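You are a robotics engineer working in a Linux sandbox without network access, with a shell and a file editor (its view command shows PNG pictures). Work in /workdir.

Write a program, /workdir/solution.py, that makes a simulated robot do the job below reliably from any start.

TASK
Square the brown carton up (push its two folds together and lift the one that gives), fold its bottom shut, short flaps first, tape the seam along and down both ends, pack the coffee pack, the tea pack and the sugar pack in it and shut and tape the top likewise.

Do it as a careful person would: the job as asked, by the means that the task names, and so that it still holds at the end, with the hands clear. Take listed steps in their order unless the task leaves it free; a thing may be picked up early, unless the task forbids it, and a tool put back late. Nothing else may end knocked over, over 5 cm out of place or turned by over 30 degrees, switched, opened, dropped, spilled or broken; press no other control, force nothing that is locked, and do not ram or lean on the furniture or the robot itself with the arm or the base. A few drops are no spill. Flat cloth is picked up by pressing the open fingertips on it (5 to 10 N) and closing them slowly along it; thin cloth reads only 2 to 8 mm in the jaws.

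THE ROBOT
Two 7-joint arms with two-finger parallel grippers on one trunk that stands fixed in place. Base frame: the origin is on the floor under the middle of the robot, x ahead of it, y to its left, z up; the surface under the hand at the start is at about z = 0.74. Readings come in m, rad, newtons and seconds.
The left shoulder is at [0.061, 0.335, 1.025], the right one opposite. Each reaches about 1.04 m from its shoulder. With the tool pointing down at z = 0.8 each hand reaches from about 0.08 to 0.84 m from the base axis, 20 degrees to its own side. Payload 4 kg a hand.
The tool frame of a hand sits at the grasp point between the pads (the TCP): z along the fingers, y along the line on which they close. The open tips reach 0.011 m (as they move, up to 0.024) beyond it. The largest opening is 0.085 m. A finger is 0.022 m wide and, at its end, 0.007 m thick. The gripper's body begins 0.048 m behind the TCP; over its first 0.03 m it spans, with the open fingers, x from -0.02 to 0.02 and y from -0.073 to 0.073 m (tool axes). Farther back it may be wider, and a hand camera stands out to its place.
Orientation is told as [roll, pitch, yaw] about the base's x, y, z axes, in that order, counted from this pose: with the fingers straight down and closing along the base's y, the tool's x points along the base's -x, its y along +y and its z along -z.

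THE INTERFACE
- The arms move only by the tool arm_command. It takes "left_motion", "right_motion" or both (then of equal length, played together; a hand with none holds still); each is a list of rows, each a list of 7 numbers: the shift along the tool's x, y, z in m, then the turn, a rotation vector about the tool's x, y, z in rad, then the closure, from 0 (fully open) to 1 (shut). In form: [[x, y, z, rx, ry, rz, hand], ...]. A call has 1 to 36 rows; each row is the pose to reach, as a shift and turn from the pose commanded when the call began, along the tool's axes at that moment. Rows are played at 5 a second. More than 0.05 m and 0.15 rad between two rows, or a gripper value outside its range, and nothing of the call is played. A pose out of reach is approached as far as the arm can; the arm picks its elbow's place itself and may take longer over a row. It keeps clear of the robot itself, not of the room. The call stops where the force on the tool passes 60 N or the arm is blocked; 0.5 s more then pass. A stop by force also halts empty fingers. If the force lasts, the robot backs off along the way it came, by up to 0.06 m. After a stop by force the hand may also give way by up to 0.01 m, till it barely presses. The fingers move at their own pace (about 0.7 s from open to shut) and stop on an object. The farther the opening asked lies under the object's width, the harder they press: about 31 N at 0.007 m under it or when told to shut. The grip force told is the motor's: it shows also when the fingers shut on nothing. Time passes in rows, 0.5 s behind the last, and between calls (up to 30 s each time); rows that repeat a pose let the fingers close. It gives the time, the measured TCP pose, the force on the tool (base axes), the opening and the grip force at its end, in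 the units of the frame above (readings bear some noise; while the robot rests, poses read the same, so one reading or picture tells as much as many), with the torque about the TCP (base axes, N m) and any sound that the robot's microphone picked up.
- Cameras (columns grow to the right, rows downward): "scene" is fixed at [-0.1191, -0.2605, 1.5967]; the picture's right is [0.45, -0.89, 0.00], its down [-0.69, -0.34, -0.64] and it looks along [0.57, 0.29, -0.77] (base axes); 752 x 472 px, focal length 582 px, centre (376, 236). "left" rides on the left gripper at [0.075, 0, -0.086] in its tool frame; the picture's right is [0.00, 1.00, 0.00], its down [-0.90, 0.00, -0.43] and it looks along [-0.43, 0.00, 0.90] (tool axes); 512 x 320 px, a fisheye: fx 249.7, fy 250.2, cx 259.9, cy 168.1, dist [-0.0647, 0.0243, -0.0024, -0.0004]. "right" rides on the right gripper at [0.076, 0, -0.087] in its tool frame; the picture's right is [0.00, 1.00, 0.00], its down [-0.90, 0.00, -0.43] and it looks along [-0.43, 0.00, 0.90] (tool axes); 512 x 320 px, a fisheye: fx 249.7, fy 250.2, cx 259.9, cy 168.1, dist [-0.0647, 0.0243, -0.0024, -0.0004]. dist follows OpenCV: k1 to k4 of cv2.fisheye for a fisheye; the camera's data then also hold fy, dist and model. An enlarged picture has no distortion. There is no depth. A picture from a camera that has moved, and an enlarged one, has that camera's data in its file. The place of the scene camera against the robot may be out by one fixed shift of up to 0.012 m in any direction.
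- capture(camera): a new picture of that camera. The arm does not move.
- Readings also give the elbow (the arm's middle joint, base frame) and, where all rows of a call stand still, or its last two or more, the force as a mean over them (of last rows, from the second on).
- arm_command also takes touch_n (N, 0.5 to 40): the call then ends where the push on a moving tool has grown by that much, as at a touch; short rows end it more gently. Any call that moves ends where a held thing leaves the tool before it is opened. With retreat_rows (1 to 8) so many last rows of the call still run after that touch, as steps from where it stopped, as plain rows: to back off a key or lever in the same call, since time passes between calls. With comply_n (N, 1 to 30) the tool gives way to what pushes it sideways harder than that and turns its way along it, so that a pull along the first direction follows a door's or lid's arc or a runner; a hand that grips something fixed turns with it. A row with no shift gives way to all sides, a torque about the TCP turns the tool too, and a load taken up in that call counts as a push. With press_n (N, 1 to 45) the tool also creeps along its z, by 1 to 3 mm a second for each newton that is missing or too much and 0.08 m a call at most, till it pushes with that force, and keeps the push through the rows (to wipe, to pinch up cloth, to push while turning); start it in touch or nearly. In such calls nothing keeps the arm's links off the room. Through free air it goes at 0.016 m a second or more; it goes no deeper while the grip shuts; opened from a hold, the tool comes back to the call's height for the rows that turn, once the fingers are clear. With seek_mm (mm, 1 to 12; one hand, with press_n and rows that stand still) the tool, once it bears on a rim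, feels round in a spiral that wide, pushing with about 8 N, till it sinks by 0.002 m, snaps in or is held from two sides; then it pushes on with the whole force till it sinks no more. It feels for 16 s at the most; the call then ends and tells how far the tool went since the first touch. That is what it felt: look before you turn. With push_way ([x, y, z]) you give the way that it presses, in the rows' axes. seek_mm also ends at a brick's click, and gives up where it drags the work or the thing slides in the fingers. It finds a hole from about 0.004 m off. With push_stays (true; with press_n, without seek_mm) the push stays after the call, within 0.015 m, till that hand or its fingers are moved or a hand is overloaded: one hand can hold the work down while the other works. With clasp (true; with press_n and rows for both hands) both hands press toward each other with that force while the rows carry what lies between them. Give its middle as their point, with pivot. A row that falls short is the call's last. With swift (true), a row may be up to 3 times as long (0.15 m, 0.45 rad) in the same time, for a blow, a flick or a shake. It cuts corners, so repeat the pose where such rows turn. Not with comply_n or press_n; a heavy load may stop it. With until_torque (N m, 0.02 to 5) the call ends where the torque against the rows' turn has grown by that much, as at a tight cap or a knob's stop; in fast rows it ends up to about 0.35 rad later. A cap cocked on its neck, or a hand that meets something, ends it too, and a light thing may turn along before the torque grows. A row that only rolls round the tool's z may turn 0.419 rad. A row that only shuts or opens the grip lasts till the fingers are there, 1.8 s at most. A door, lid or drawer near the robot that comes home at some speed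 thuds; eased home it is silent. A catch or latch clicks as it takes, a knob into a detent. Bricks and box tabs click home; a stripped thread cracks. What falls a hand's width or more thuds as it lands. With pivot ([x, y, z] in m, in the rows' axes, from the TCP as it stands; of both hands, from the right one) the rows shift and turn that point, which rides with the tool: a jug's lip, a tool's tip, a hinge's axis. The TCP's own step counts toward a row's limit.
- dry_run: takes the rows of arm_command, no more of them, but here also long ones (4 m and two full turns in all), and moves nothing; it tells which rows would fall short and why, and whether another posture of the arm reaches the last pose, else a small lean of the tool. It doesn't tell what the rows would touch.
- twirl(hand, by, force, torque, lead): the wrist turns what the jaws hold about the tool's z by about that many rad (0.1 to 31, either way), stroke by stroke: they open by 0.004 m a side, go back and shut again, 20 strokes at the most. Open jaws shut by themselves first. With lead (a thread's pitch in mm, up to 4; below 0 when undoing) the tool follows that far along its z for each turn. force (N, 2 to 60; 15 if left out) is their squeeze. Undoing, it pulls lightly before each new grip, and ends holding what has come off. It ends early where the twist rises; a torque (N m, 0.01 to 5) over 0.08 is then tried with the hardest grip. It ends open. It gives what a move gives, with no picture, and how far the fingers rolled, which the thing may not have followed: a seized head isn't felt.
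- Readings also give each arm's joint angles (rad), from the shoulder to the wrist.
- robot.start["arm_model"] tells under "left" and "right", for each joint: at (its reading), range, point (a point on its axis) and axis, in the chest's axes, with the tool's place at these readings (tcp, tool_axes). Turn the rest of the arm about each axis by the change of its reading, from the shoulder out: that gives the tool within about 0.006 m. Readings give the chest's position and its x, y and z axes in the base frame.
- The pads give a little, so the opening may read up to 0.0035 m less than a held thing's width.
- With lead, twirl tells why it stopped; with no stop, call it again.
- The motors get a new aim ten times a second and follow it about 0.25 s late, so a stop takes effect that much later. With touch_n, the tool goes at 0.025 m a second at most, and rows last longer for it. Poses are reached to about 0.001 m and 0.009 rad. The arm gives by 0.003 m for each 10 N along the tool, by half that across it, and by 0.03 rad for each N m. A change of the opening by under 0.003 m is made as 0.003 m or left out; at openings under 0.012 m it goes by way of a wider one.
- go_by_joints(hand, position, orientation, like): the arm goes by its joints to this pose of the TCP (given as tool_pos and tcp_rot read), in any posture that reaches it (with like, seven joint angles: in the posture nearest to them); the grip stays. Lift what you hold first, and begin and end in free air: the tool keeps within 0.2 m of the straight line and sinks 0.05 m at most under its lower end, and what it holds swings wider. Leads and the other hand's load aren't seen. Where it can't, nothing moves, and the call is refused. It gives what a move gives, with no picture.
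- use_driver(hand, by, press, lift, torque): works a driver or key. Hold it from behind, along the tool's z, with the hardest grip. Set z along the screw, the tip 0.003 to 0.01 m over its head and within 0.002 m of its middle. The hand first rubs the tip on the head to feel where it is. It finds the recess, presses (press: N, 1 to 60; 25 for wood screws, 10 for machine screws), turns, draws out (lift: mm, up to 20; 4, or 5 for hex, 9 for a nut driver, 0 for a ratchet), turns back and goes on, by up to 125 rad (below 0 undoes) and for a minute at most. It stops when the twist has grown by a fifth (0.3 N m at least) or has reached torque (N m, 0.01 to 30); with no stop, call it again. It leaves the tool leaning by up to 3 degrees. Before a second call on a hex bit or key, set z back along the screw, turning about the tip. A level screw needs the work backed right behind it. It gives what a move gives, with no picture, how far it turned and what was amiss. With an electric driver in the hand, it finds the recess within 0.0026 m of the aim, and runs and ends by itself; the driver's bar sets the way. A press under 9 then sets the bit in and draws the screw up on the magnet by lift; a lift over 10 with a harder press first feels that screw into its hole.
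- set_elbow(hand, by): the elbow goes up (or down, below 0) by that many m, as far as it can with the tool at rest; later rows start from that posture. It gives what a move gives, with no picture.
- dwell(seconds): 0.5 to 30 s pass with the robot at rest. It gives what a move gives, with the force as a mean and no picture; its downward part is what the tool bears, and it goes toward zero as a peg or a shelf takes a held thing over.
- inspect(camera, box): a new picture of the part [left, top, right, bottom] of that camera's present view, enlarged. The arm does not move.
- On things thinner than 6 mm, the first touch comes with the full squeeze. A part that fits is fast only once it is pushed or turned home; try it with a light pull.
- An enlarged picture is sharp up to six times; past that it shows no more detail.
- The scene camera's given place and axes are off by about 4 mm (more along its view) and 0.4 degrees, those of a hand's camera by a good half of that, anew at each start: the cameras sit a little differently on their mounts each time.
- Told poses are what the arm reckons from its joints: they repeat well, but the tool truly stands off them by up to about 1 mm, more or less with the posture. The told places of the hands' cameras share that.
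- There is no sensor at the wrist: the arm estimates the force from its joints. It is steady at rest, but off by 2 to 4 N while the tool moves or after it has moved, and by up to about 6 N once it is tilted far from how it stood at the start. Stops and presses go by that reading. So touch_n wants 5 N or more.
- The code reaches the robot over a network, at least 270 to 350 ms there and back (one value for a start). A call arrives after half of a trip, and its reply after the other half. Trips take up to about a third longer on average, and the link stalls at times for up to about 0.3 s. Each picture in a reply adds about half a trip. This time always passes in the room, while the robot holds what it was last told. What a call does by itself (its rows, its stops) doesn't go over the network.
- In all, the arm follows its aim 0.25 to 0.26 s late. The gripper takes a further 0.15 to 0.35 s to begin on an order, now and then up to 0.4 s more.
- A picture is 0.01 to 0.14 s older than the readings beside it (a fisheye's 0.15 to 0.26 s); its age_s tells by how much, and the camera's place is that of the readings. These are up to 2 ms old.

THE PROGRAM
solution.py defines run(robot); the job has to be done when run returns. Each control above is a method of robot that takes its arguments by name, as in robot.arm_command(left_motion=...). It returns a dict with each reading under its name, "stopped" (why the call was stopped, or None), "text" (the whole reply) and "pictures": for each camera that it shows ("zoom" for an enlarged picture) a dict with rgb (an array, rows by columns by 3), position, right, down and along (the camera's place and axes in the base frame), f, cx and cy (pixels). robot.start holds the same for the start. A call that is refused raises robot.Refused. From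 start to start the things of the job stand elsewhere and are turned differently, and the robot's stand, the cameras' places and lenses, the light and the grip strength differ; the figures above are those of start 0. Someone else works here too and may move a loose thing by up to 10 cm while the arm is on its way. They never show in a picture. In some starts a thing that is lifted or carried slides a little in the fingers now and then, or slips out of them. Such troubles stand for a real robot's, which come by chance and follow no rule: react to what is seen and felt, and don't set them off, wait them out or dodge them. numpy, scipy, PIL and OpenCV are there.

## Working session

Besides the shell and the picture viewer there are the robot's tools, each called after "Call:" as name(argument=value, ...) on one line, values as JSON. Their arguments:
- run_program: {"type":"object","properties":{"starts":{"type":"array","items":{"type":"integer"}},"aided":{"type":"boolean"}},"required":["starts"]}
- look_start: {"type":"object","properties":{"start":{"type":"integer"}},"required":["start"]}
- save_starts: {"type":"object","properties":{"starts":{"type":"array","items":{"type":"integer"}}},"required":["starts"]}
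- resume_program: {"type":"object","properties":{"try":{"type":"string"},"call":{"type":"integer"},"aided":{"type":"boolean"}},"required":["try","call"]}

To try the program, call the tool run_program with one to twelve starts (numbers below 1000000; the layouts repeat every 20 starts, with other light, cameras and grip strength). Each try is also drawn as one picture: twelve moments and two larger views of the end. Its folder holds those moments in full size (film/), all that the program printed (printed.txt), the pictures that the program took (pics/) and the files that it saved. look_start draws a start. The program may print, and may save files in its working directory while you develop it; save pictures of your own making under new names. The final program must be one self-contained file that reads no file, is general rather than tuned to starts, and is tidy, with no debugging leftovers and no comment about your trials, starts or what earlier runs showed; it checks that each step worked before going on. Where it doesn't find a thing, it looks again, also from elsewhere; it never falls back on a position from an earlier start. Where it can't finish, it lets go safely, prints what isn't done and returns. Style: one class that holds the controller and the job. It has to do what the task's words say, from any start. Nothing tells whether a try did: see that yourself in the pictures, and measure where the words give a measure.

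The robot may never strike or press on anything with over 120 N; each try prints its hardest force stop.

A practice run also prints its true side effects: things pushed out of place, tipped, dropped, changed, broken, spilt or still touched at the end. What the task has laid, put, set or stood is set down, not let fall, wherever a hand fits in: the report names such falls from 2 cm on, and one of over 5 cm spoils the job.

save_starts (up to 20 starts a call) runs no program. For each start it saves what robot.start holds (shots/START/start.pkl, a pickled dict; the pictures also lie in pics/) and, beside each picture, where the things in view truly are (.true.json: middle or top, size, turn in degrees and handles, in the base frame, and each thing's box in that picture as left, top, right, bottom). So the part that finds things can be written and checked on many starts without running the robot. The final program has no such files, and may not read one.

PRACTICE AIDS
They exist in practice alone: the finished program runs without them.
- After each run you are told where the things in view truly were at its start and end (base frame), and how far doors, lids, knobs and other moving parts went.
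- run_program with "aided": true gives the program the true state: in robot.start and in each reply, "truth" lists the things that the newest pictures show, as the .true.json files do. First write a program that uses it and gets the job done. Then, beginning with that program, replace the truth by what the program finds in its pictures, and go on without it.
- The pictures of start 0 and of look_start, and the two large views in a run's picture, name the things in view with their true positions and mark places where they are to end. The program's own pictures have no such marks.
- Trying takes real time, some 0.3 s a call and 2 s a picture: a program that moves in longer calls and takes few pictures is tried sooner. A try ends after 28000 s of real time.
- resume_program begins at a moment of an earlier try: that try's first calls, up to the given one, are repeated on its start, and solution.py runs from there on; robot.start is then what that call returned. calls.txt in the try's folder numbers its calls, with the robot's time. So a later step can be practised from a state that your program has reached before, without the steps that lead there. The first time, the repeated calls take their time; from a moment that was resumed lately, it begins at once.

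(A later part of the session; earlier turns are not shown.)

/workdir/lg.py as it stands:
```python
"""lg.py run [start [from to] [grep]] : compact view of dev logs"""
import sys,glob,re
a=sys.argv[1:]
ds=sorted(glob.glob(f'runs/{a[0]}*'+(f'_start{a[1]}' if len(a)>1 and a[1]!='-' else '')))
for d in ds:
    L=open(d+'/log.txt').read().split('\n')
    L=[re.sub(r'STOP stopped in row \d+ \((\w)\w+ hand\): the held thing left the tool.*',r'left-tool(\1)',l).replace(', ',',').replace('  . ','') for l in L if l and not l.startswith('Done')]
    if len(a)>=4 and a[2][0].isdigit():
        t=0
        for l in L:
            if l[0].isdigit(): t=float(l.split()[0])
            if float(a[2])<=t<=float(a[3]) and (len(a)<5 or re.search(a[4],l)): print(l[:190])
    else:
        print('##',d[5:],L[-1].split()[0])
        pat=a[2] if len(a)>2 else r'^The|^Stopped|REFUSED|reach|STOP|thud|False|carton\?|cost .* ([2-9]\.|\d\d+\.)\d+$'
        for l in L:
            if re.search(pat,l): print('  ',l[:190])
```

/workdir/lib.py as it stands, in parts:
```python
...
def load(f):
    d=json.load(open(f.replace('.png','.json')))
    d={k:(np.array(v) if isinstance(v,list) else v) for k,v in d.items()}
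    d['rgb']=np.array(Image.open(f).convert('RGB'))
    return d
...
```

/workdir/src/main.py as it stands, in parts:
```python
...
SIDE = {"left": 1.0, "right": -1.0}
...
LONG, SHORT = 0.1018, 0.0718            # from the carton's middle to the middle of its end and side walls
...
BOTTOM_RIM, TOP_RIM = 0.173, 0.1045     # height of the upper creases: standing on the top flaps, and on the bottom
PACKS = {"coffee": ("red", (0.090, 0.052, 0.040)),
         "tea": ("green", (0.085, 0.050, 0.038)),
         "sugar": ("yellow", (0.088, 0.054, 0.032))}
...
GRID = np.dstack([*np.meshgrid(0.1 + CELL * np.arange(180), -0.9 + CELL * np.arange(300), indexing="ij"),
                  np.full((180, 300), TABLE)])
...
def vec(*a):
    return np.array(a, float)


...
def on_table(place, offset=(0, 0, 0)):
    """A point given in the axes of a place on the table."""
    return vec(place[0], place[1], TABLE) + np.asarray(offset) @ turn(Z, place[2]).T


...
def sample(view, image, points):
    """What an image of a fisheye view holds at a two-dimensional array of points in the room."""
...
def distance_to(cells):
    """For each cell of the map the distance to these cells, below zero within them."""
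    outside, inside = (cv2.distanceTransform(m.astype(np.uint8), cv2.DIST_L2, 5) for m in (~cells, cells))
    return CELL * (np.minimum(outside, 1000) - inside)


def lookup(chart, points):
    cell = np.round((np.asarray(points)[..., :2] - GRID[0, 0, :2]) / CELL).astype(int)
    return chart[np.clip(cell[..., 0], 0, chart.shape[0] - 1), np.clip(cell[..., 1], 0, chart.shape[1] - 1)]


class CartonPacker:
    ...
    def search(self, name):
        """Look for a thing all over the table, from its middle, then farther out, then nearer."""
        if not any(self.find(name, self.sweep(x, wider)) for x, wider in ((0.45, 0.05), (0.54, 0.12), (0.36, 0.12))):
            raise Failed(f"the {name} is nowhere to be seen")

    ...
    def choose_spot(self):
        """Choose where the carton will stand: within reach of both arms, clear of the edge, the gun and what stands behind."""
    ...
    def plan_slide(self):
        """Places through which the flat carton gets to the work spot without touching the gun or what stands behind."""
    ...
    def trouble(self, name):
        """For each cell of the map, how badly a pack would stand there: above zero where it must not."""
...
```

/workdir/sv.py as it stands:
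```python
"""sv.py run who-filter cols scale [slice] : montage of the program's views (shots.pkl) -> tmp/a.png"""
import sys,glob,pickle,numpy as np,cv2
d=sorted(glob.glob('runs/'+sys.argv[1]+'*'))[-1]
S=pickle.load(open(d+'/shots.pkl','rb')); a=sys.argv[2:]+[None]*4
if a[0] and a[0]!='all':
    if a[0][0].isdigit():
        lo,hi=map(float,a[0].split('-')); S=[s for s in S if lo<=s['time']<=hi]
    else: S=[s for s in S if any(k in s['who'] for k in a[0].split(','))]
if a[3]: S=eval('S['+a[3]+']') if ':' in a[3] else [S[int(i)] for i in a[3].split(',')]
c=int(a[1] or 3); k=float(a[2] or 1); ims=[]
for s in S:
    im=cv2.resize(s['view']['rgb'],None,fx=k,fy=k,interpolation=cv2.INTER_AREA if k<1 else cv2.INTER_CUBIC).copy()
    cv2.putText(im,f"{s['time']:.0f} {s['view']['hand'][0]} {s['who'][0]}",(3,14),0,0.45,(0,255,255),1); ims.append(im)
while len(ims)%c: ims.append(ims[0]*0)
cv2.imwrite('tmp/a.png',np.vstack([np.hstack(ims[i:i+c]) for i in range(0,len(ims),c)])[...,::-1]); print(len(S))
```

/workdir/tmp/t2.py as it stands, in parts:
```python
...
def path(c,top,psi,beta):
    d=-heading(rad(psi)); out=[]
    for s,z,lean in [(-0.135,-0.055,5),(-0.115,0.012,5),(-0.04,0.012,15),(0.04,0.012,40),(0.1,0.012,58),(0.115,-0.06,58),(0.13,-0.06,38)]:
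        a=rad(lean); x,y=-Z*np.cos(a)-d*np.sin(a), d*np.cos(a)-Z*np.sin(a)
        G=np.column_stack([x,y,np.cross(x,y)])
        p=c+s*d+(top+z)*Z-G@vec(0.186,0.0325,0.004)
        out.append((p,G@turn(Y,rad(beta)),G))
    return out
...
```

View /workdir/tmp/a.png

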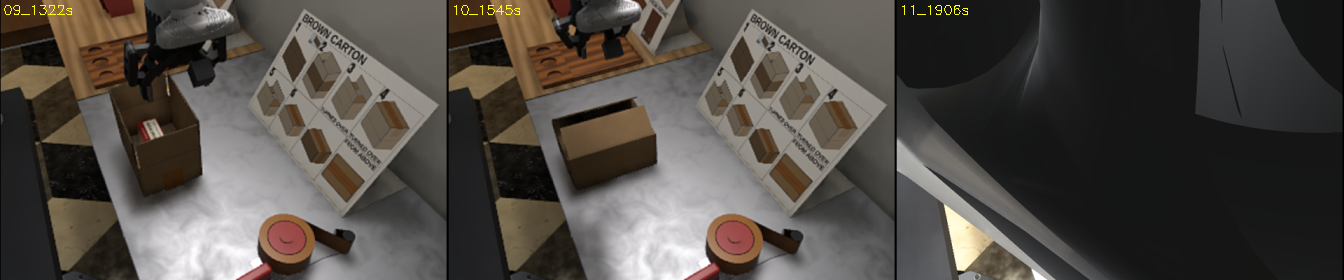

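```bash
cd /workdir && python3 lg.py 058 159 505 600 "hub|find|The|heard|tape r|Stop|lay" | head -24; python3 sv.py 058_start159 1840-1885 4 0.6; grep -h "w0.03[0-9]* ! heard: thud" runs/0[45]*/log.txt | grep "tape r" | cut -c1-120; python3 - <<'E'
import pickle
S=pickle.load(open('/workdir/runs/058_start159/shots.pkl','rb'))
for s in S:
    if s['time']>1840: print(round(s['time']),[(x['centre'],x['yaw'],x.get('tilt')) for x in s['truth'] if 'gun' in x['name']])
E
```

```text
506 hub [ 72.9 -25.5 -28.8] T [ 0.55 -0.53  0.28] grip 29.1
510 begin_strip r[0.5868,0.0054,1.0503] F[2.9,-0.8,-8.5] w0.0223 ! heard: rip
515 begin_strip r[0.5739,0.0071,1.1042] F[-1.4,-0.8,-6.3] w0.0221 ! heard: rip,rip
519 roll_to r[0.5125,0.005,1.1021] F[1.2,-0.1,2.9] w0.0221 ! heard: rip,rip,rip
529 roll_to r[0.3945,-0.0008,1.1016] F[0.4,-0.1,3.6] w0.0221 ! heard: rip,rip,rip,rip
531 tape r[0.4069,-0.0014,1.1786] F[-1.5,-0.5,-8.0] w0.0221 ! heard: snap
534 tape r[0.466,-0.3313,0.9478] F[-5.7,-0.2,0.5] w0.0372 ! heard: thud
541 tape r[0.52,-0.3863,0.773] F[-0.6,-0.3,-2.5] w0.0221
541 hub [ 54.9  -0.3 -28.1] T [-0.12 -0.09 -0.19] grip 28.7
543 lay_gun_down r[0.5246,-0.3855,0.7704] F[-0.2,0.2,0.3] w0.0221 ! touch
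547 lay_gun_down r[0.5353,-0.3827,0.9391] F[-0.2,0.6,-0.8] w0.0499
547 find gun True [0.678,-0.347,0.079] [0.71,0.26] err [0.4,-2.5] -0.5
The hands look for the tape gun,because the tape gun is not at its place.
571 find gun True [0.677,-0.348,0.085] [0.94,0.27,0.13] err [0.3,-3.6] -0.1
580 find gun True [0.678,-0.346,0.082] [1.0,0.2] err [1.2,-1.9] -0.3
588 hub [ 69.8 -25.8 -29.6] T [-0.03 -0.14 -0.02] grip 28.3
591 hub [ 69.8 -26.2 -29.9] T [ 0.01 -0.13 -0.02] grip 28.9
593 lay_gun_down r[0.5213,-0.3846,0.7701] F[-0.1,0.0,-3.4] w0.0221 ! touch
597 lay_gun_down r[0.52,-0.3842,0.9403] F[-0.9,0.7,-1.3] w0.0497
8
798   . tape r[0.4688, -0.3809, 0.953] F[4.0, -0.8, 13.7] w0.0372 ! heard: thud
534   . tape r[0.466, -0.3313, 0.9478] F[-5.7, -0.2, 0.5] w0.0372 ! heard: thud
1840   . tape r[0.4689, -0.3317, 0.9528] F[-0.1, 1.0, 5.1] w0.0353 ! heard: thud
1856 [([0.477, -0.278, 0.789], -128.0, 90)]
1856 [([0.477, -0.278, 0.789], -128.0, 90)]
1864 []
1864 []
1874 [([0.477, -0.278, 0.789], -128.0, 90)]
1874 [([0.477, -0.278, 0.789], -128.0, 90)]
1883 []
1883 []
1894 [([0.477, -0.278, 0.789], -128.0, 90)]
1894 [([0.477, -0.278, 0.789], -128.0, 90)]
1904 []
1904 []
```

View /workdir/tmp/a.png

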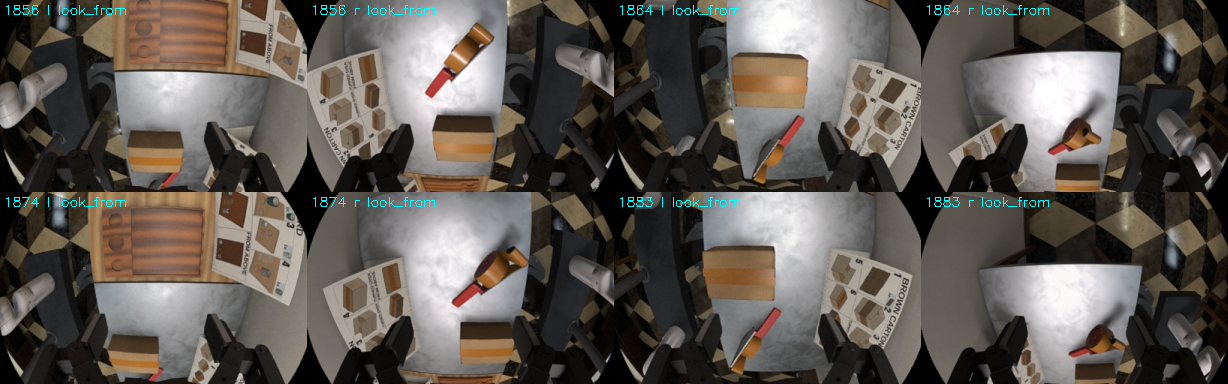

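```bash
cd /workdir && python3 lg.py 058 154 "== step|taped|hub|snap" | cut -c1-130 | head -70; python3 lg.py 058 151 1060 1260 "find|grip|NUDGE|take" | head -24
```

```text
## 058_start154 2284
   0 == step 0 cpu 0
   37 == step 1 cpu 4
   45 == step 2 cpu 4
   212 == step 3 cpu 9
   376 == step 4 cpu 12
   408 hub [ 69.2 -27.5 -28.9] T [-0.17  0.16  0.05] grip 19.5
   419 hub [ 70.6 -26.8 -20.8] T [-0.53 -0.26 -0.08] grip 19.8
   426 hub [ 69.7 -28.  -26.2] T [-0.13 -0.13 -0.23] grip 19.9
   469 hub [ 69.1 -27.7 -28.5] T [ 0.03 -0.2  -0.2 ] grip 20.4
   480 hub [ 70.1 -26.6 -20.6] T [-0.54 -0.33 -0.01] grip 20.2
   487 hub [ 70.8 -27.2 -21. ] T [-0.34 -0.46  0.03] grip 19.8
   511 tape r[0.4097,-0.0875,1.177] F[2.9,1.0,-3.0] w0.022 ! heard: snap
   522 hub [ 71.4 -27.8 -25.7] T [-0.02 -0.07 -0.07] grip 19.8
   603 taped True {'left': True,'right': False}
   685 hub [ 69.3 -27.3 -28.9] T [-0.28  0.07  0.01] grip 19.3
   696 hub [ 69.9 -26.7 -20.7] T [-0.57 -0.13 -0.04] grip 19.3
   703 hub [ 70.5 -27.5 -25.9] T [-0.12 -0.08 -0.17] grip 19.9
   744 hub [ 69.3 -27.5 -28.8] T [-0.21 -0.01 -0.04] grip 19.7
   755 hub [ 70.2 -26.5 -19.9] T [-0.48 -0.42  0.18] grip 19.6
   762 hub [ 70.8 -27.5 -20.3] T [-0.36 -0.34 -0.03] grip 19.9
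   771 begin_strip r[0.5759,-0.083,1.1036] F[4.8,2.3,3.5] w0.022 ! heard: snap,rip
   784 tape r[0.47,-0.4167,0.9465] F[4.6,1.4,-2.5] w0.022 ! heard: snap
   791 hub [ 71.6 -28.3 -26.6] T [-0.17  0.29 -0.2 ] grip 19.2
   835 hub [ 69.5 -27.1 -28.9] T [-0.11  0.06 -0.09] grip 20.1
   846 hub [ 70.1 -26.5 -20.7] T [-0.54 -0.24  0.13] grip 19.8
   853 hub [ 70.7 -27.5 -20.9] T [-0.47 -0.16  0.01] grip 19.9
   877 tape r[0.4087,-0.0887,1.1743] F[3.9,2.2,-3.6] w0.022 ! heard: snap
   887 hub [ 71.4 -27.7 -25.8] T [-0.27 -0.02 -0.24] grip 19.6
   967 taped True {'left': True,'right': True}
   967 == step 5 cpu 22
   1029 == step 6 cpu 24
   1182 == step 7 cpu 31
   1346 == step 8 cpu 34
   1376 hub [ 69.1 -27.8 -28.9] T [ 0.06 -0.24 -0.21] grip 19.7
   1386 hub [ 71.1 -26.5 -20.5] T [-0.45 -0.41 -0.06] grip 19.8
   1394 hub [ 69.6 -27.8 -26.5] T [-0.27 -0.09 -0.25] grip 19.8
   1436 hub [ 69.4 -26.9 -29.1] T [ 0.03  0.   -0.12] grip 19.8
   1447 hub [ 71.8 -27.1 -21. ] T [-0.82 -0.18  0.19] grip 19.7
   1453 hub [ 71.3 -27.2 -21.5] T [-0.32 -0.22 -0.2 ] grip 20.0
   1462 begin_strip r[0.5765,-0.0902,1.0343] F[3.8,2.2,1.8] w0.022 ! heard: snap,rip
   1475 tape r[0.4702,-0.416,0.947] F[3.8,0.1,-3.2] w0.022 ! heard: snap
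   1482 hub [ 71.  -27.6 -25.8] T [-0.18  0.12 -0.21] grip 19.4
   1523 hub [ 69.7 -27.2 -28.6] T [-0.03 -0.   -0.24] grip 19.7
   1534 hub [ 71.5 -26.6 -21.4] T [-0.53 -0.11  0.04] grip 19.9
   1540 hub [ 71.3 -27.3 -21.7] T [-0.49 -0.24  0.  ] grip 20.2
   1549 begin_strip r[0.5764,-0.0896,1.0345] F[3.0,1.9,4.1] w0.022 ! heard: snap,rip,rip,rip
   1562 tape r[0.4708,-0.416,0.9464] F[3.1,2.9,-2.8] w0.022 ! heard: snap
   1569 hub [ 71.9 -27.7 -26.8] T [-0.21  0.08 -0.17] grip 19.2
   1611 hub [ 69.5 -27.3 -29.2] T [-0.06 -0.06 -0.06] grip 19.4
   1621 hub [ 71.7 -27.5 -20.5] T [-0.7  -0.46 -0.02] grip 19.6
   1627 hub [ 70.7 -27.5 -21.4] T [-0.42 -0.08  0.06] grip 19.6
   1632 begin_strip r[0.5799,-0.0906,0.9779] F[6.0,1.4,-3.4] w0.0236 ! heard: rip,snap,rip
   1636 begin_strip r[0.5756,-0.0893,1.0343] F[3.5,1.4,2.7] w0.022 ! heard: snap,rip
   1649 tape r[0.4706,-0.4159,0.946] F[2.9,0.9,-3.8] w0.022 ! heard: snap
   1656 hub [ 71.6 -27.9 -27.4] T [-0.36  0.12 -0.2 ] grip 20.2
   1698 hub [ 69.  -27.4 -29.1] T [-0.06 -0.03 -0.31] grip 19.8
   1708 hub [ 70.3 -26.6 -20.3] T [-0.45 -0.34  0.1 ] grip 20.2
   1714 hub [ 70.5 -27.  -20.9] T [-0.53 -0.36  0.05] grip 20.0
   1719 begin_strip r[0.579,-0.0914,0.978] F[5.4,-0.4,-3.4] w0.0236 ! heard: rip,snap,rip
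   1738 tape r[0.4076,-0.0851,1.1073] F[3.6,0.0,-3.3] w0.022 ! heard: snap
   1750 hub [ 71.7 -27.3 -25.2] T [-0.18  0.   -0.36] grip 19.9
   1832 taped True {'left': True,'right': False}
   1915 hub [ 69.5 -27.5 -29.1] T [ 0.01  0.06 -0.2 ] grip 19.9
   1925 hub [ 70.5 -26.6 -21.2] T [-0.52 -0.06  0.03] grip 19.5
   1933 hub [ 69.9 -27.6 -25.7] T [-0.19 -0.02 -0.17] grip 19.7
   1976 hub [ 68.9 -27.6 -28.2] T [-0.08 -0.11 -0.11] grip 20.0
   1987 hub [ 70.8 -26.7 -20.1] T [-0.63 -0.31  0.03] grip 20.2
   1993 hub [ 71.3 -27.4 -20.5] T [-0.53 -0.39  0.12] grip 19.8
   2002 begin_strip r[0.5761,-0.0907,1.0347] F[3.6,1.6,-0.5] w0.022 ! heard: snap,rip,rip
1085 find sugar True [0.721,0.219,0.0] [0.84,0.16,0.12,0.1] err [1.2,-1.5] 0.0
1092 take l[0.7092,0.2179,0.7752] F[-1.4,0.3,0.9] w0.0742
1093 grip False 0.0608 0.01
1097 take l[0.7012,0.2202,0.9048] F[-1.0,-0.9,0.7] w0.0749
1097 find sugar True [0.721,0.217,0.011] [0.84,0.12,0.09,0.08] err [1.3,-1.0] 0.6
1097 NUDGE sugar
1137 find sugar True [0.708,0.218,0.0] [0.84,0.66,0.58,0.5] err [-0.5,-1.0] 0.0 (0.088,0.054,0.032,0) 0.764
1144 find sugar True [0.709,0.218,0.0] [0.86,0.69,0.68,0.49] err [0.8,-1.5] 0.0 (0.088,0.054,0.032,0) 0.764
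1151 take l[0.6964,0.2178,0.7742] F[-0.3,1.0,0.9] w0.0749
1152 grip False 0.0605 0.01
1156 take l[0.6915,0.2184,0.9046] F[-1.6,1.5,-0.8] w0.0745
1156 find sugar True [0.709,0.217,0.005] [0.84,0.68,0.67,0.47] err [0.8,-0.5] 0.3 (0.088,0.054,0.032,0) 0.763
1156 NUDGE sugar
1194 find sugar True [0.698,0.217,0.0] [0.87,0.67,0.53,0.5] err [0.2,-0.5] 0.0 (0.088,0.054,0.032,0) 0.763
1201 take l[0.6854,0.2166,0.7748] F[-1.2,0.5,1.4] w0.0745
1202 grip False 0.0605 0.01
1206 take l[0.6803,0.2172,0.905] F[0.2,-0.9,-1.3] w0.0745
1206 find sugar True [0.7,0.219,0.0] [0.86,0.71,0.67,0.45] err [1.8,1.5] 0.0 (0.088,0.054,0.032,0) 0.756
1206 NUDGE sugar
1247 find sugar True [0.677,0.219,0.006] [0.89,0.59,0.44,0.43] err [-1.2,2.5] 0.4 (0.088,0.054,0.032,0) 0.756
1254 find sugar True [0.68,0.219,0.01] [0.86,0.66,0.64,0.46] err [1.5,2.5] 0.6 (0.088,0.054,0.032,0) 0.756
```

```bash
cd /workdir && python3 lg.py 058 154 "begin_strip r|roll_to|== step|taped" | cut -c1-120 | sed -n 6,80p; echo; python3 lg.py 058 153 "begin_strip r|hub" | cut -c1-120 | sed -n 1,14p
```

```text
   376 == step 4 cpu 12
   492 begin_strip r[0.5836,-0.0826,1.047] F[6.6,2.6,-5.6] w0.0232 ! heard: rip
   496 begin_strip r[0.5777,-0.0825,1.1033] F[2.8,1.7,1.9] w0.022 ! heard: rip,rip
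   500 roll_to r[0.516,-0.0841,1.1018] F[5.1,2.6,4.1] w0.022 ! heard: rip,rip
   509 roll_to r[0.399,-0.0888,1.1014] F[5.6,2.4,5.4] w0.022 ! heard: rip,rip,rip,rip
   603 taped True {'left': True,'right': False}
   767 begin_strip r[0.5821,-0.0842,1.0471] F[6.5,0.9,-4.0] w0.0232 ! heard: rip
   771 begin_strip r[0.5759,-0.083,1.1036] F[4.8,2.3,3.5] w0.022 ! heard: snap,rip
   775 roll_to r[0.5143,-0.0847,1.1022] F[3.9,3.2,5.6] w0.022 ! heard: rip,rip
   858 begin_strip r[0.5815,-0.0849,1.0464] F[7.1,1.5,-4.5] w0.0236 ! heard: rip
   862 begin_strip r[0.576,-0.0834,1.1036] F[4.3,2.5,4.8] w0.022 ! heard: rip,rip
   866 roll_to r[0.5148,-0.0842,1.1022] F[5.3,2.2,9.2] w0.022 ! heard: rip,rip
   875 roll_to r[0.3967,-0.0883,1.1017] F[3.2,0.9,9.5] w0.022 ! heard: rip,rip,rip,rip
   967 taped True {'left': True,'right': True}
   967 == step 5 cpu 22
   1029 == step 6 cpu 24
   1182 == step 7 cpu 31
   1346 == step 8 cpu 34
   1458 begin_strip r[0.5824,-0.0907,0.9786] F[6.3,1.9,-5.5] w0.0232 ! heard: rip
   1462 begin_strip r[0.5765,-0.0902,1.0343] F[3.8,2.2,1.8] w0.022 ! heard: snap,rip
   1466 roll_to r[0.5148,-0.0873,1.0325] F[3.5,1.2,7.5] w0.022 ! heard: rip,rip
   1545 begin_strip r[0.5813,-0.0908,0.9784] F[6.4,0.7,-4.0] w0.0232 ! heard: rip
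   1549 begin_strip r[0.5764,-0.0896,1.0345] F[3.0,1.9,4.1] w0.022 ! heard: snap,rip,rip,rip
   1553 roll_to r[0.5139,-0.0875,1.033] F[4.1,0.3,6.5] w0.022 ! heard: rip,rip
   1632 begin_strip r[0.5799,-0.0906,0.9779] F[6.0,1.4,-3.4] w0.0236 ! heard: rip,snap,rip
   1636 begin_strip r[0.5756,-0.0893,1.0343] F[3.5,1.4,2.7] w0.022 ! heard: snap,rip
   1641 roll_to r[0.5143,-0.0874,1.0331] F[4.6,1.9,6.6] w0.022 ! heard: rip,rip
   1719 begin_strip r[0.579,-0.0914,0.978] F[5.4,-0.4,-3.4] w0.0236 ! heard: rip,snap,rip
   1723 begin_strip r[0.5755,-0.0896,1.0346] F[3.3,1.2,1.8] w0.022 ! heard: rip,rip
   1727 roll_to r[0.5141,-0.0884,1.0336] F[4.6,0.0,6.6] w0.022 ! heard: rip,rip
   1736 roll_to r[0.3963,-0.0847,1.0331] F[3.7,1.4,8.1] w0.022 ! heard: rip,rip,rip,rip
   1832 taped True {'left': True,'right': False}
   1998 begin_strip r[0.5821,-0.0922,0.9793] F[5.1,1.1,-4.8] w0.0232 ! heard: rip
   2002 begin_strip r[0.5761,-0.0907,1.0347] F[3.6,1.6,-0.5] w0.022 ! heard: snap,rip,rip
   2006 roll_to r[0.5144,-0.0896,1.0332] F[5.0,2.8,5.7] w0.022 ! heard: rip,rip
   2086 begin_strip r[0.5819,-0.0924,0.9785] F[7.1,1.5,-4.1] w0.0232 ! heard: rip
   2090 begin_strip r[0.5771,-0.0917,1.0349] F[3.5,2.3,3.3] w0.022 ! heard: snap,rip
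   2094 roll_to r[0.5155,-0.0894,1.0337] F[3.9,1.1,6.8] w0.022 ! heard: rip,rip
   2174 begin_strip r[0.5803,-0.092,0.9787] F[7.0,0.9,-4.4] w0.0236 ! heard: rip,snap,rip
   2178 begin_strip r[0.576,-0.0908,1.0349] F[2.9,1.4,2.7] w0.022 ! heard: rip,rip
   2182 roll_to r[0.5141,-0.0888,1.0338] F[4.9,2.0,9.5] w0.022 ! heard: rip,rip
   2190 roll_to r[0.3967,-0.0864,1.0332] F[4.6,0.3,8.0] w0.022 ! heard: rip,rip,rip,rip
   2284 taped True {'left': True,'right': True}

## 058_start153 1566
   441 hub [ 69.4 -26.5 -26.5] T [-0.04 -0.06 -0.12] grip 34.7
   452 hub [ 70.6 -24.8 -20.4] T [-0.16  0.24 -0.09] grip 35.1
   459 hub [ 71.1 -25.3 -21.6] T [-0.32 -0.03 -0.02] grip 34.9
   464 begin_strip r[0.5854,-0.0835,1.0477] F[7.3,1.5,-4.6] w0.0228 ! heard: rip
   468 begin_strip r[0.571,-0.0821,1.1016] F[2.0,0.4,-2.3] w0.022 ! heard: rip,rip
   496 hub [ 70.4 -26.6 -24.2] T [-0.31  0.23 -0.08] grip 34.9
   663 hub [ 70.3 -25.5 -26.9] T [ 0.23 -0.48 -0.31] grip 34.3
   674 hub [ 70.5 -25.1 -26.5] T [-0.35  0.1  -0.06] grip 35.0
   681 hub [ 70.8 -25.3 -26.8] T [-0.08  0.01 -0.03] grip 34.5
   686 begin_strip r[0.583,-0.0797,1.0486] F[5.9,1.9,-4.3] w0.0228 ! heard: rip
   690 begin_strip r[0.5693,-0.0782,1.1033] F[1.1,2.0,-2.3] w0.022 ! heard: rip,rip
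   716 hub [ 71.3 -26.3 -27.1] T [-0.27 -0.33 -0.19] grip 35.0
   1206 hub [ 69.7 -26.2 -26.4] T [ 0.26 -0.41 -0.22] grip 34.8
```

```bash
cd /workdir && cat > tmp/w1.py <<'E'
import sys,glob,re,numpy as np
rows=[]
for d in sorted(sum([glob.glob(f'runs/{r}*') for r in sys.argv[1:]],[])):
    L=open(d+'/log.txt').read().split('\n')
    g=[float(l.split()[-1]) for l in L if ' hub ' in l]
    B=[l for l in L if 'begin_strip r' in l]
    out=[]
    for a,b in zip(B[::2],B[1::2]):
        h=lambda l:''.join(w[0] for w in re.findall('rip|snap',l.split('heard')[1])) if 'heard' in l else '-'
        F=lambda l:eval(re.search(r'F(\[.*?\])',l).group(1))
        out.append(f"{h(a)}/{h(b)}({F(a)[0]-F(b)[0]:.0f},{float(re.search(r'w([\d.]+)',a).group(1))*1e3-22:.1f})")
    if g: rows.append((np.median(g),d[5:8]+'/'+d[-3:],out))
for g,d,o in sorted(rows): print(f"{g:.0f}",d,' '.join(o))
E
python3 tmp/w1.py 056 057 058
```

```text
20 058/154 r/rr(4,1.2) r/sr(2,1.2) r/rr(3,1.6) r/sr(2,1.2) r/srrr(3,1.2) rsr/sr(2,1.6) rsr/rr(2,1.6) r/srr(1,1.2) r/sr(4,1.2) rsr/rr(4,1.6)
20 056/138 r/r(3,1.1) r/rr(2,1.1) rsr/rr(3,1.1) rsr/rr(3,1.1)
21 056/124 r/r(2,0.7) r/r(5,1.1) rsr/rr(4,0.7) rsr/rr(4,0.7)
23 058/156 r/rrr(3,1.0) r/rrr(3,0.7) rsr/rrr(3,0.7) rsr/rr(4,1.0)
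23 057/143 r/rr(2,1.2) r/rr(3,1.2) rsr/rr(4,1.2) rsr/rr(2,1.2)
23 056/132 r/rr(3,1.1) r/r(6,1.1) rsr/rr(2,1.1) rsr/rr(2,1.1)
24 058/162 r/rr(4,1.1) r/rrr(4,1.1) rsr/rr(4,1.1) rsr/r(3,1.1)
25 056/127 r/rr(3,1.0) r/r(4,1.0) rsr/rr(4,1.0) rsr/rr(4,1.0)
25 058/152 r/rr(2,1.2) r/rr(3,1.2) rsr/rr(5,1.2) rsr/rr(5,0.8)
26 057/147 r/rr(5,0.7) r/rr(3,0.7) rsr/r(4,0.7) rsrr/r(6,0.7)
26 058/149 r/rr(5,0.9) r/rr(3,1.1) rsr/rrr(3,1.1) rsr/r(4,1.1)
26 056/128 r/rr(4,1.2) r/rr(5,1.2) rsr/rr(5,0.8) rsr/rr(4,1.2)
28 056/137 rr/r(3,0.4) rr/r(3,0.4) r/r(4,0.4) rr/r(3,0.4)
29 056/136 r/rr(3,0.4) r/rr(3,0.4) rsr/r(3,0.4) rsr/r(6,1.1)
29 056/130 r/rr(4,0.7) r/rrr(3,0.7) rsr/rrr(6,0.7) rsr/rrr(6,0.7)
29 058/159 r/rr(4,0.3) r/r(5,0.8) rsr/r(4,0.3) rsr/r(5,0.3)
31 056/129 r/rr(5,0.4) r/rr(4,0.4) rsr/rr(6,0.4) rsr/r(3,0.4)
31 057/140 r/rr(5,0.4) r/rr(6,0.4) rsr/rr(5,0.4) rsr/rr(4,0.4)
34 057/146 r/rr(4,0.3) r/rr(5,0.3) rsr/r(5,0.3) rsr/rr(6,0.3)
34 058/151 r/rr(5,0.3) r/r(7,0.7) rsr/r(4,0.3) rsrr/r(7,0.7)
35 058/155 r/rr(2,0.4) r/rr(4,0.4) rsr/rr(2,0.4) rsr/rr(4,0.4)
35 058/153 r/rr(5,0.8) r/rr(5,0.8) rsrr/r(6,0.8) rsrr/rr(5,0.8)
37 057/141 r/rr(6,0.1) r/r(6,0.3) rsr/r(5,0.3) rsrr/r(6,0.3)
39 057/135 r/rr(6,0.3) r/rr(6,0.3) rsr/rr(5,0.3) rsr/rr(3,0.3)
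39 056/135 r/rr(5,0.3) r/rr(6,0.3) rsrr/r(4,0.3)
39 058/158 r/rr(2,0.0) r/rr(4,0.0) rsr/rr(6,0.0) rsr/rr(4,0.0)
40 058/157 r/r(5,0.8) r/rr(7,0.8) rsr/r(6,0.4) rsrr/r(6,0.8)
41 058/150 r/r(7,0.4) r/rr(8,0.0) rsr/r(7,0.0) rsr/r(7,0.0)
42 056/123 r/rrr(6,0.0) r/rr(7,0.4) r/rr(6,0.4) r/rr(7,0.4) r/rr(8,0.4) r/rr(5,0.8) r/rr(6,0.8)
42 057/123 r/rr(5,0.0) r/rr(8,0.0) rsr/rr(6,0.0) rsrr/r(8,0.0)
42 057/142 r/rr(6,0.3) r/rr(8,0.3) rsr/r(7,0.3) rsrr/r(8,0.3)
42 057/131 r/rr(5,0.4) r/rr(7,0.4) rsr/r(5,0.4) rsr/rr(5,0.4)
44 057/148 r/rr(9,0.4) r/rr(6,0.4) rsr/rr(4,0.4) rsr/r(7,0.4)
44 057/144 r/rr(7,0.0) r/rr(6,0.3) rsr/rr(4,0.0) rsr/rr(6,0.0)
44 057/145 r/rrr(5,0.0) rr/r(6,0.4) rsr/r(5,0.0) rsr/r(7,0.0)
```

```bash
cd /workdir && cat > tmp/w2.py <<'E'
import sys,glob,re,pickle,numpy as np,cv2
sys.path.insert(0,'src')
from main import *
rowsI=[]
for r in sys.argv[1:]:
    d=sorted(glob.glob(f'runs/{r}*'))[-1]; S=pickle.load(open(d+'/shots.pkl','rb')); L=open(d+'/log.txt').read().split('\n')
    ims=[]
    for i,l in enumerate(L):
        if ' taped ' in l:
            t=float(l.split()[0]); c=[x for x in L[:i] if ' carton [' in x][-1]; place=vec(*eval(re.search(r'\[.*?\]',c).group(0)))
            rim=BOTTOM_RIM if not any('== step 8' in x for x in L[:i]) else TOP_RIM
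            vs=[s for s in S if s['time']<=t+0.6][-2:]
            for s in vs:
                v=s['view']; sg=SIDE[v['hand']]
                zz,yy=np.mgrid[0.01:-0.115:-0.001,-0.06:0.06:0.001]
                P=on_table(place,np.dstack([0*zz+sg*(LONG+0.0018),yy,rim+zz]))
                im=sample(v,v['rgb'],P).astype(float); im=np.clip(im*150/np.median(im[20:100,:,0]),0,255).astype(np.uint8)
                for k in range(0,11): im[10+10*k,:4+4*(k%5==0)]=255
                ims.append(im)
    ims=ims[:8]
    while len(ims)<8: ims.append(ims[0]*0)
    rowsI.append(np.hstack(ims))
im=np.vstack(rowsI); cv2.imwrite('tmp/a.png',cv2.resize(im[...,::-1],None,fx=1.3,fy=1.3))
E
python3 tmp/w2.py 058_start154 058_start153 058_start150 058_start156 057_start144
```

```text
(no output)
```

View /workdir/tmp/a.png

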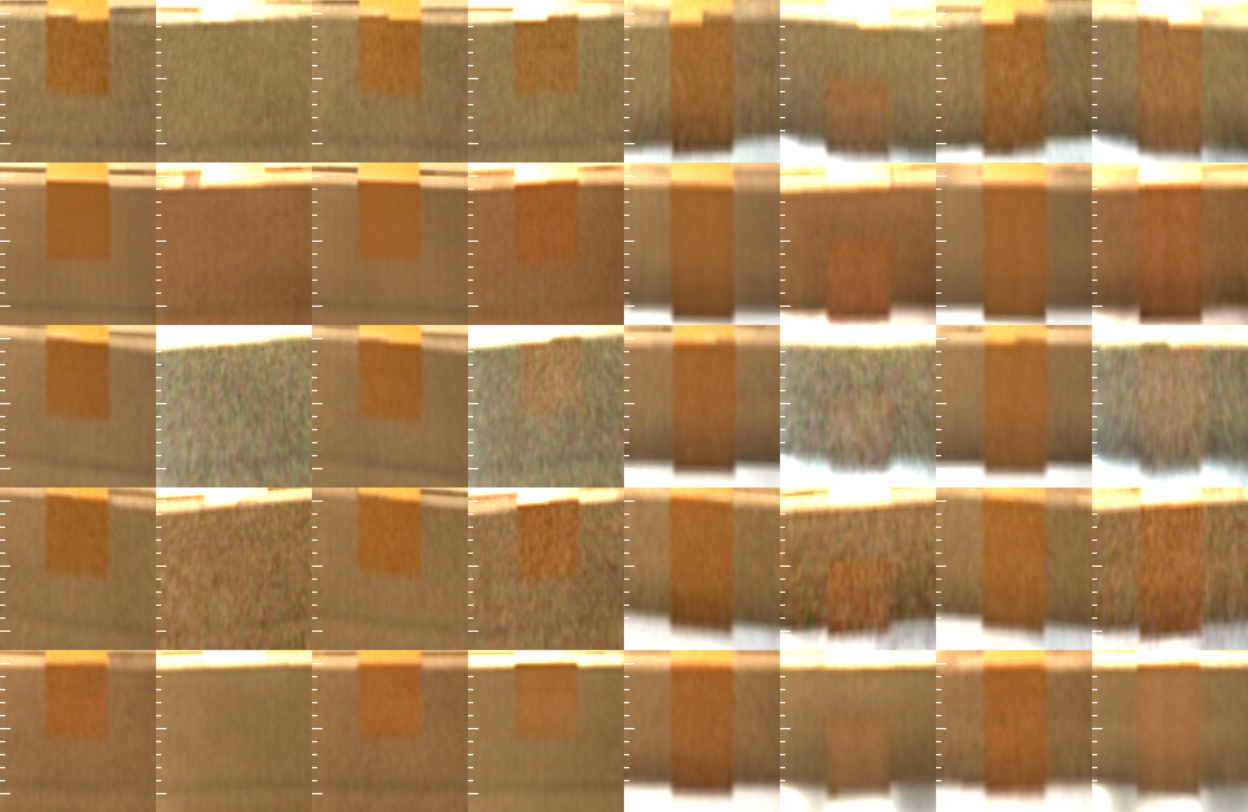

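```bash
cd /workdir && python3 sv.py 058_start151 1084-1260 4 0.6; python3 lg.py 058 151 40 200 "find sugar|put l|spot" | cut -c1-150 | head; python3 lg.py 058 151 1092 1140 | cut -c1-130
```

```text
9
55 find sugar True [0.744,0.05,1.322] [0.47,0.42,0.14,0.11] err [1.5,3.5] -0.3
55 spot [ 0.535 -0.068  0.74 ] edge 0.41 left 0.225
83 put l[0.4748,0.14,0.8454] F[0.1,-1.7,0.1] w0.0511
84 put l[0.4748,0.1398,0.8211] F[-2.3,0.3,-0.1] w0.0511
87 put l[0.4745,0.1398,0.7751] F[-2.4,0.9,0.7] w0.0511 ! touch
90 put l[0.4751,0.1405,0.8454] F[0.2,-1.8,-1.2] w0.0623
115 put l[0.6396,0.1404,0.846] F[-1.9,0.0,-1.0] w0.049
116 put l[0.6401,0.1398,0.8213] F[-1.5,0.3,-1.5] w0.049
119 put l[0.6402,0.1404,0.775] F[-1.6,0.3,0.5] w0.049 ! touch
122 put l[0.6398,0.14,0.845] F[-1.5,0.4,-0.9] w0.0601
1092 take l[0.7092,0.2179,0.7752] F[-1.4,0.3,0.9] w0.0742
1093 grip False 0.0608 0.01
1097 take l[0.7012,0.2202,0.9048] F[-1.0,-0.9,0.7] w0.0749
1097 find sugar True [0.721,0.217,0.011] [0.84,0.12,0.09,0.08] err [1.3,-1.0] 0.6
1097 NUDGE sugar
1118 nudge l[0.7013,0.2169,0.8068] F[-2.4,-0.3,2.4] w0.0 ! touch
1120 nudge l[0.6775,0.2174,0.8059] F[0.3,1.1,3.8] w0.0
1123 nudge l[0.6773,0.2175,0.9535] F[-0.8,0.2,-0.2] w0.0
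1137 find sugar True [0.708,0.218,0.0] [0.84,0.66,0.58,0.5] err [-0.5,-1.0] 0.0 (0.088,0.054,0.032,0) 0.764
```

View /workdir/tmp/a.png

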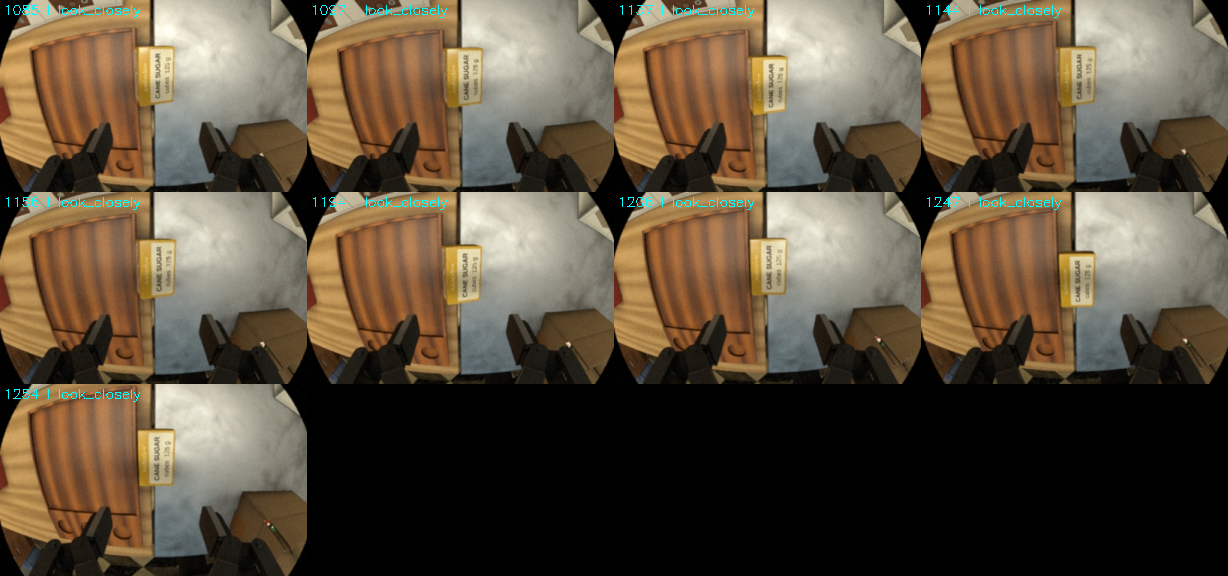

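```bash
cd /workdir && cat > tmp/p5.py <<'E'
import sys,glob,pickle,numpy as np
sys.path.insert(0,'src')
from main import *
class J2(CartonPacker):
    W=0
    def parking(self, name):
        inside = cv2.erode(distance_to(~self.room), np.ones((9, 1), np.uint8))
        cost = (30 * np.maximum(0, self.trouble(name) + 0.01) + 10 * np.maximum(0, 0.035 - inside)
                + 10 * np.maximum(0, 0.09 - distance_to(self.tall)))
        self.c0=cost.copy(); self.ins=inside
        free=(cost<0.05).astype(np.float32)
        cost+=self.W*cv2.boxFilter(free,-1,(41,41),normalize=False)/(free.sum()+1)
        cost+=0.1 * np.linalg.norm(GRID - on_table(self.places[name]), axis=2)
        return vec(*GRID.reshape(-1, 3)[cost.argmin(), :2], 0)
seen={}
for d in sorted(glob.glob('runs/05[678]*')):
    seen[int(d[-3:])%20 if int(d[-3:])!=131 else 31]=d
for k,d in sorted(seen.items()):
    line=f"{k:2d}"
    for W in (0,0.1):
        st=pickle.load(open(d+'/state1.pkl','rb'))[1]
        J=J2.__new__(J2); J.__dict__.update(st); J.W=W; J.gun_home=J.places['gun']; J.choose_spot(); J.plan_slide(); edge=GRID[J.bench][:,0].min()
        line+=' ||'
        for tries in range(12):
            astray = [n for n in PACKS if lookup(J.trouble(n), J.places[n]) > 0.003 * tries]
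            if not astray: break
            n=max(astray,key=J.finger_room); p=J.parking(n); dist=np.linalg.norm((p-J.places[n])[:2]); J.places[n]=p
            line+=f" {n[0]}({p[0]-edge:.2f},{p[1]:.2f}) d{dist:.2f} c{lookup(J.c0,p):.2f}"
    print(line)
E
python3 tmp/p5.py
```

```text
 0 || t(0.15,0.21) d0.02 c0.00 c(0.42,0.20) d0.11 c0.00 || t(0.22,0.21) d0.06 c0.00 c(0.23,0.34) d0.19 c0.00
 1 || c(0.21,0.20) d0.16 c0.00 || c(0.20,0.23) d0.19 c0.00
 2 || c(0.08,0.23) d0.06 c0.00 || c(0.27,0.33) d0.24 c0.00
 3 || s(0.23,0.06) d0.14 c0.00 t(0.33,-0.01) d0.08 c0.00 || s(0.23,0.06) d0.14 c0.00 t(0.33,-0.02) d0.07 c0.00
 4 || c(0.09,0.07) d0.03 c0.00 || c(0.09,0.07) d0.03 c0.00
 5 || t(0.19,0.16) d0.03 c0.00 || t(0.46,0.26) d0.30 c0.00
 6 || t(0.17,0.22) d0.02 c0.00 || t(0.07,0.06) d0.17 c0.00
 7 || t(0.25,0.09) d0.02 c0.00 || t(0.30,0.07) d0.04 c0.00
 8 || c(0.05,0.23) d0.15 c0.00 || c(0.05,0.23) d0.15 c0.00
 9 || c(0.22,0.17) d0.02 c0.00 || c(0.22,0.17) d0.02 c0.00
10 || ||
11 || c(0.06,0.14) d0.09 c0.00 t(0.23,0.14) d0.03 c0.00 s(0.31,0.22) d0.18 c0.30 || c(0.30,0.19) d0.28 c0.00 t(0.20,0.14) d0.04 c0.00 s(0.08,0.14) d0.27 c0.00
12 || s(0.27,0.18) d0.05 c0.00 c(0.20,0.28) d0.19 c0.00 || s(0.20,0.18) d0.08 c0.00 c(0.26,0.29) d0.23 c0.00
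13 || c(0.08,0.13) d0.09 c0.00 || c(0.28,0.23) d0.23 c0.00
14 || ||
15 || c(0.19,0.12) d0.15 c0.00 || c(0.19,0.12) d0.15 c0.00
16 || s(0.30,0.13) d0.05 c0.00 t(0.20,0.20) d0.12 c0.00 || s(0.13,0.29) d0.26 c0.00 t(0.19,0.13) d0.06 c0.00
17 || s(0.39,0.14) d0.03 c0.00 || s(0.37,0.10) d0.06 c0.00
18 || ||
19 || s(0.22,0.20) d0.28 c0.00 c(0.09,0.20) d0.03 c0.00 || s(0.41,0.29) d0.33 c0.00 c(0.05,0.20) d0.05 c0.00
31 || c(0.06,0.14) d0.09 c0.00 t(0.23,0.14) d0.04 c0.00 s(0.15,0.21) d0.25 c0.30 || c(0.16,0.19) d0.17 c0.00 t(0.05,0.14) d0.18 c0.00 s(0.28,0.12) d0.09 c0.00
```

```bash
cd /workdir && sed -i 's|cost+=self.W\*cv2.boxFilter(free,-1,(41,41),normalize=False)/(free.sum()+1)|cost+=self.W/(30+free.sum()-cv2.boxFilter(free,-1,(41,41),normalize=False))|; s|for W in (0,0.1)|for W in (0,4)|' tmp/p5.py && python3 tmp/p5.py | awk -F'\\|\\|' '$2!=$3" "'
```

```text
 0 || t(0.15,0.21) d0.02 c0.00 c(0.42,0.20) d0.11 c0.00 || t(0.16,0.21) d0.02 c0.00 c(0.22,0.32) d0.18 c0.00
 2 || c(0.08,0.23) d0.06 c0.00 || c(0.24,0.34) d0.24 c0.00
 5 || t(0.19,0.16) d0.03 c0.00 || t(0.17,0.16) d0.04 c0.00
 7 || t(0.25,0.09) d0.02 c0.00 || t(0.29,0.07) d0.03 c0.00
11 || c(0.06,0.14) d0.09 c0.00 t(0.23,0.14) d0.03 c0.00 s(0.31,0.22) d0.18 c0.30 || c(0.30,0.19) d0.28 c0.00 t(0.20,0.14) d0.04 c0.00 s(0.08,0.14) d0.27 c0.00
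12 || s(0.27,0.18) d0.05 c0.00 c(0.20,0.28) d0.19 c0.00 || s(0.25,0.18) d0.05 c0.00 c(0.19,0.29) d0.20 c0.00
13 || c(0.08,0.13) d0.09 c0.00 || c(0.28,0.23) d0.23 c0.00
16 || s(0.30,0.13) d0.05 c0.00 t(0.20,0.20) d0.12 c0.00 || s(0.29,0.13) d0.05 c0.00 t(0.20,0.20) d0.12 c0.00
17 || s(0.39,0.14) d0.03 c0.00 || s(0.37,0.10) d0.06 c0.00
19 || s(0.22,0.20) d0.28 c0.00 c(0.09,0.20) d0.03 c0.00 || s(0.41,0.29) d0.33 c0.00 c(0.05,0.20) d0.05 c0.00
31 || c(0.06,0.14) d0.09 c0.00 t(0.23,0.14) d0.04 c0.00 s(0.15,0.21) d0.25 c0.30 || c(0.16,0.19) d0.17 c0.00 t(0.05,0.14) d0.18 c0.00 s(0.28,0.12) d0.09 c0.00
```

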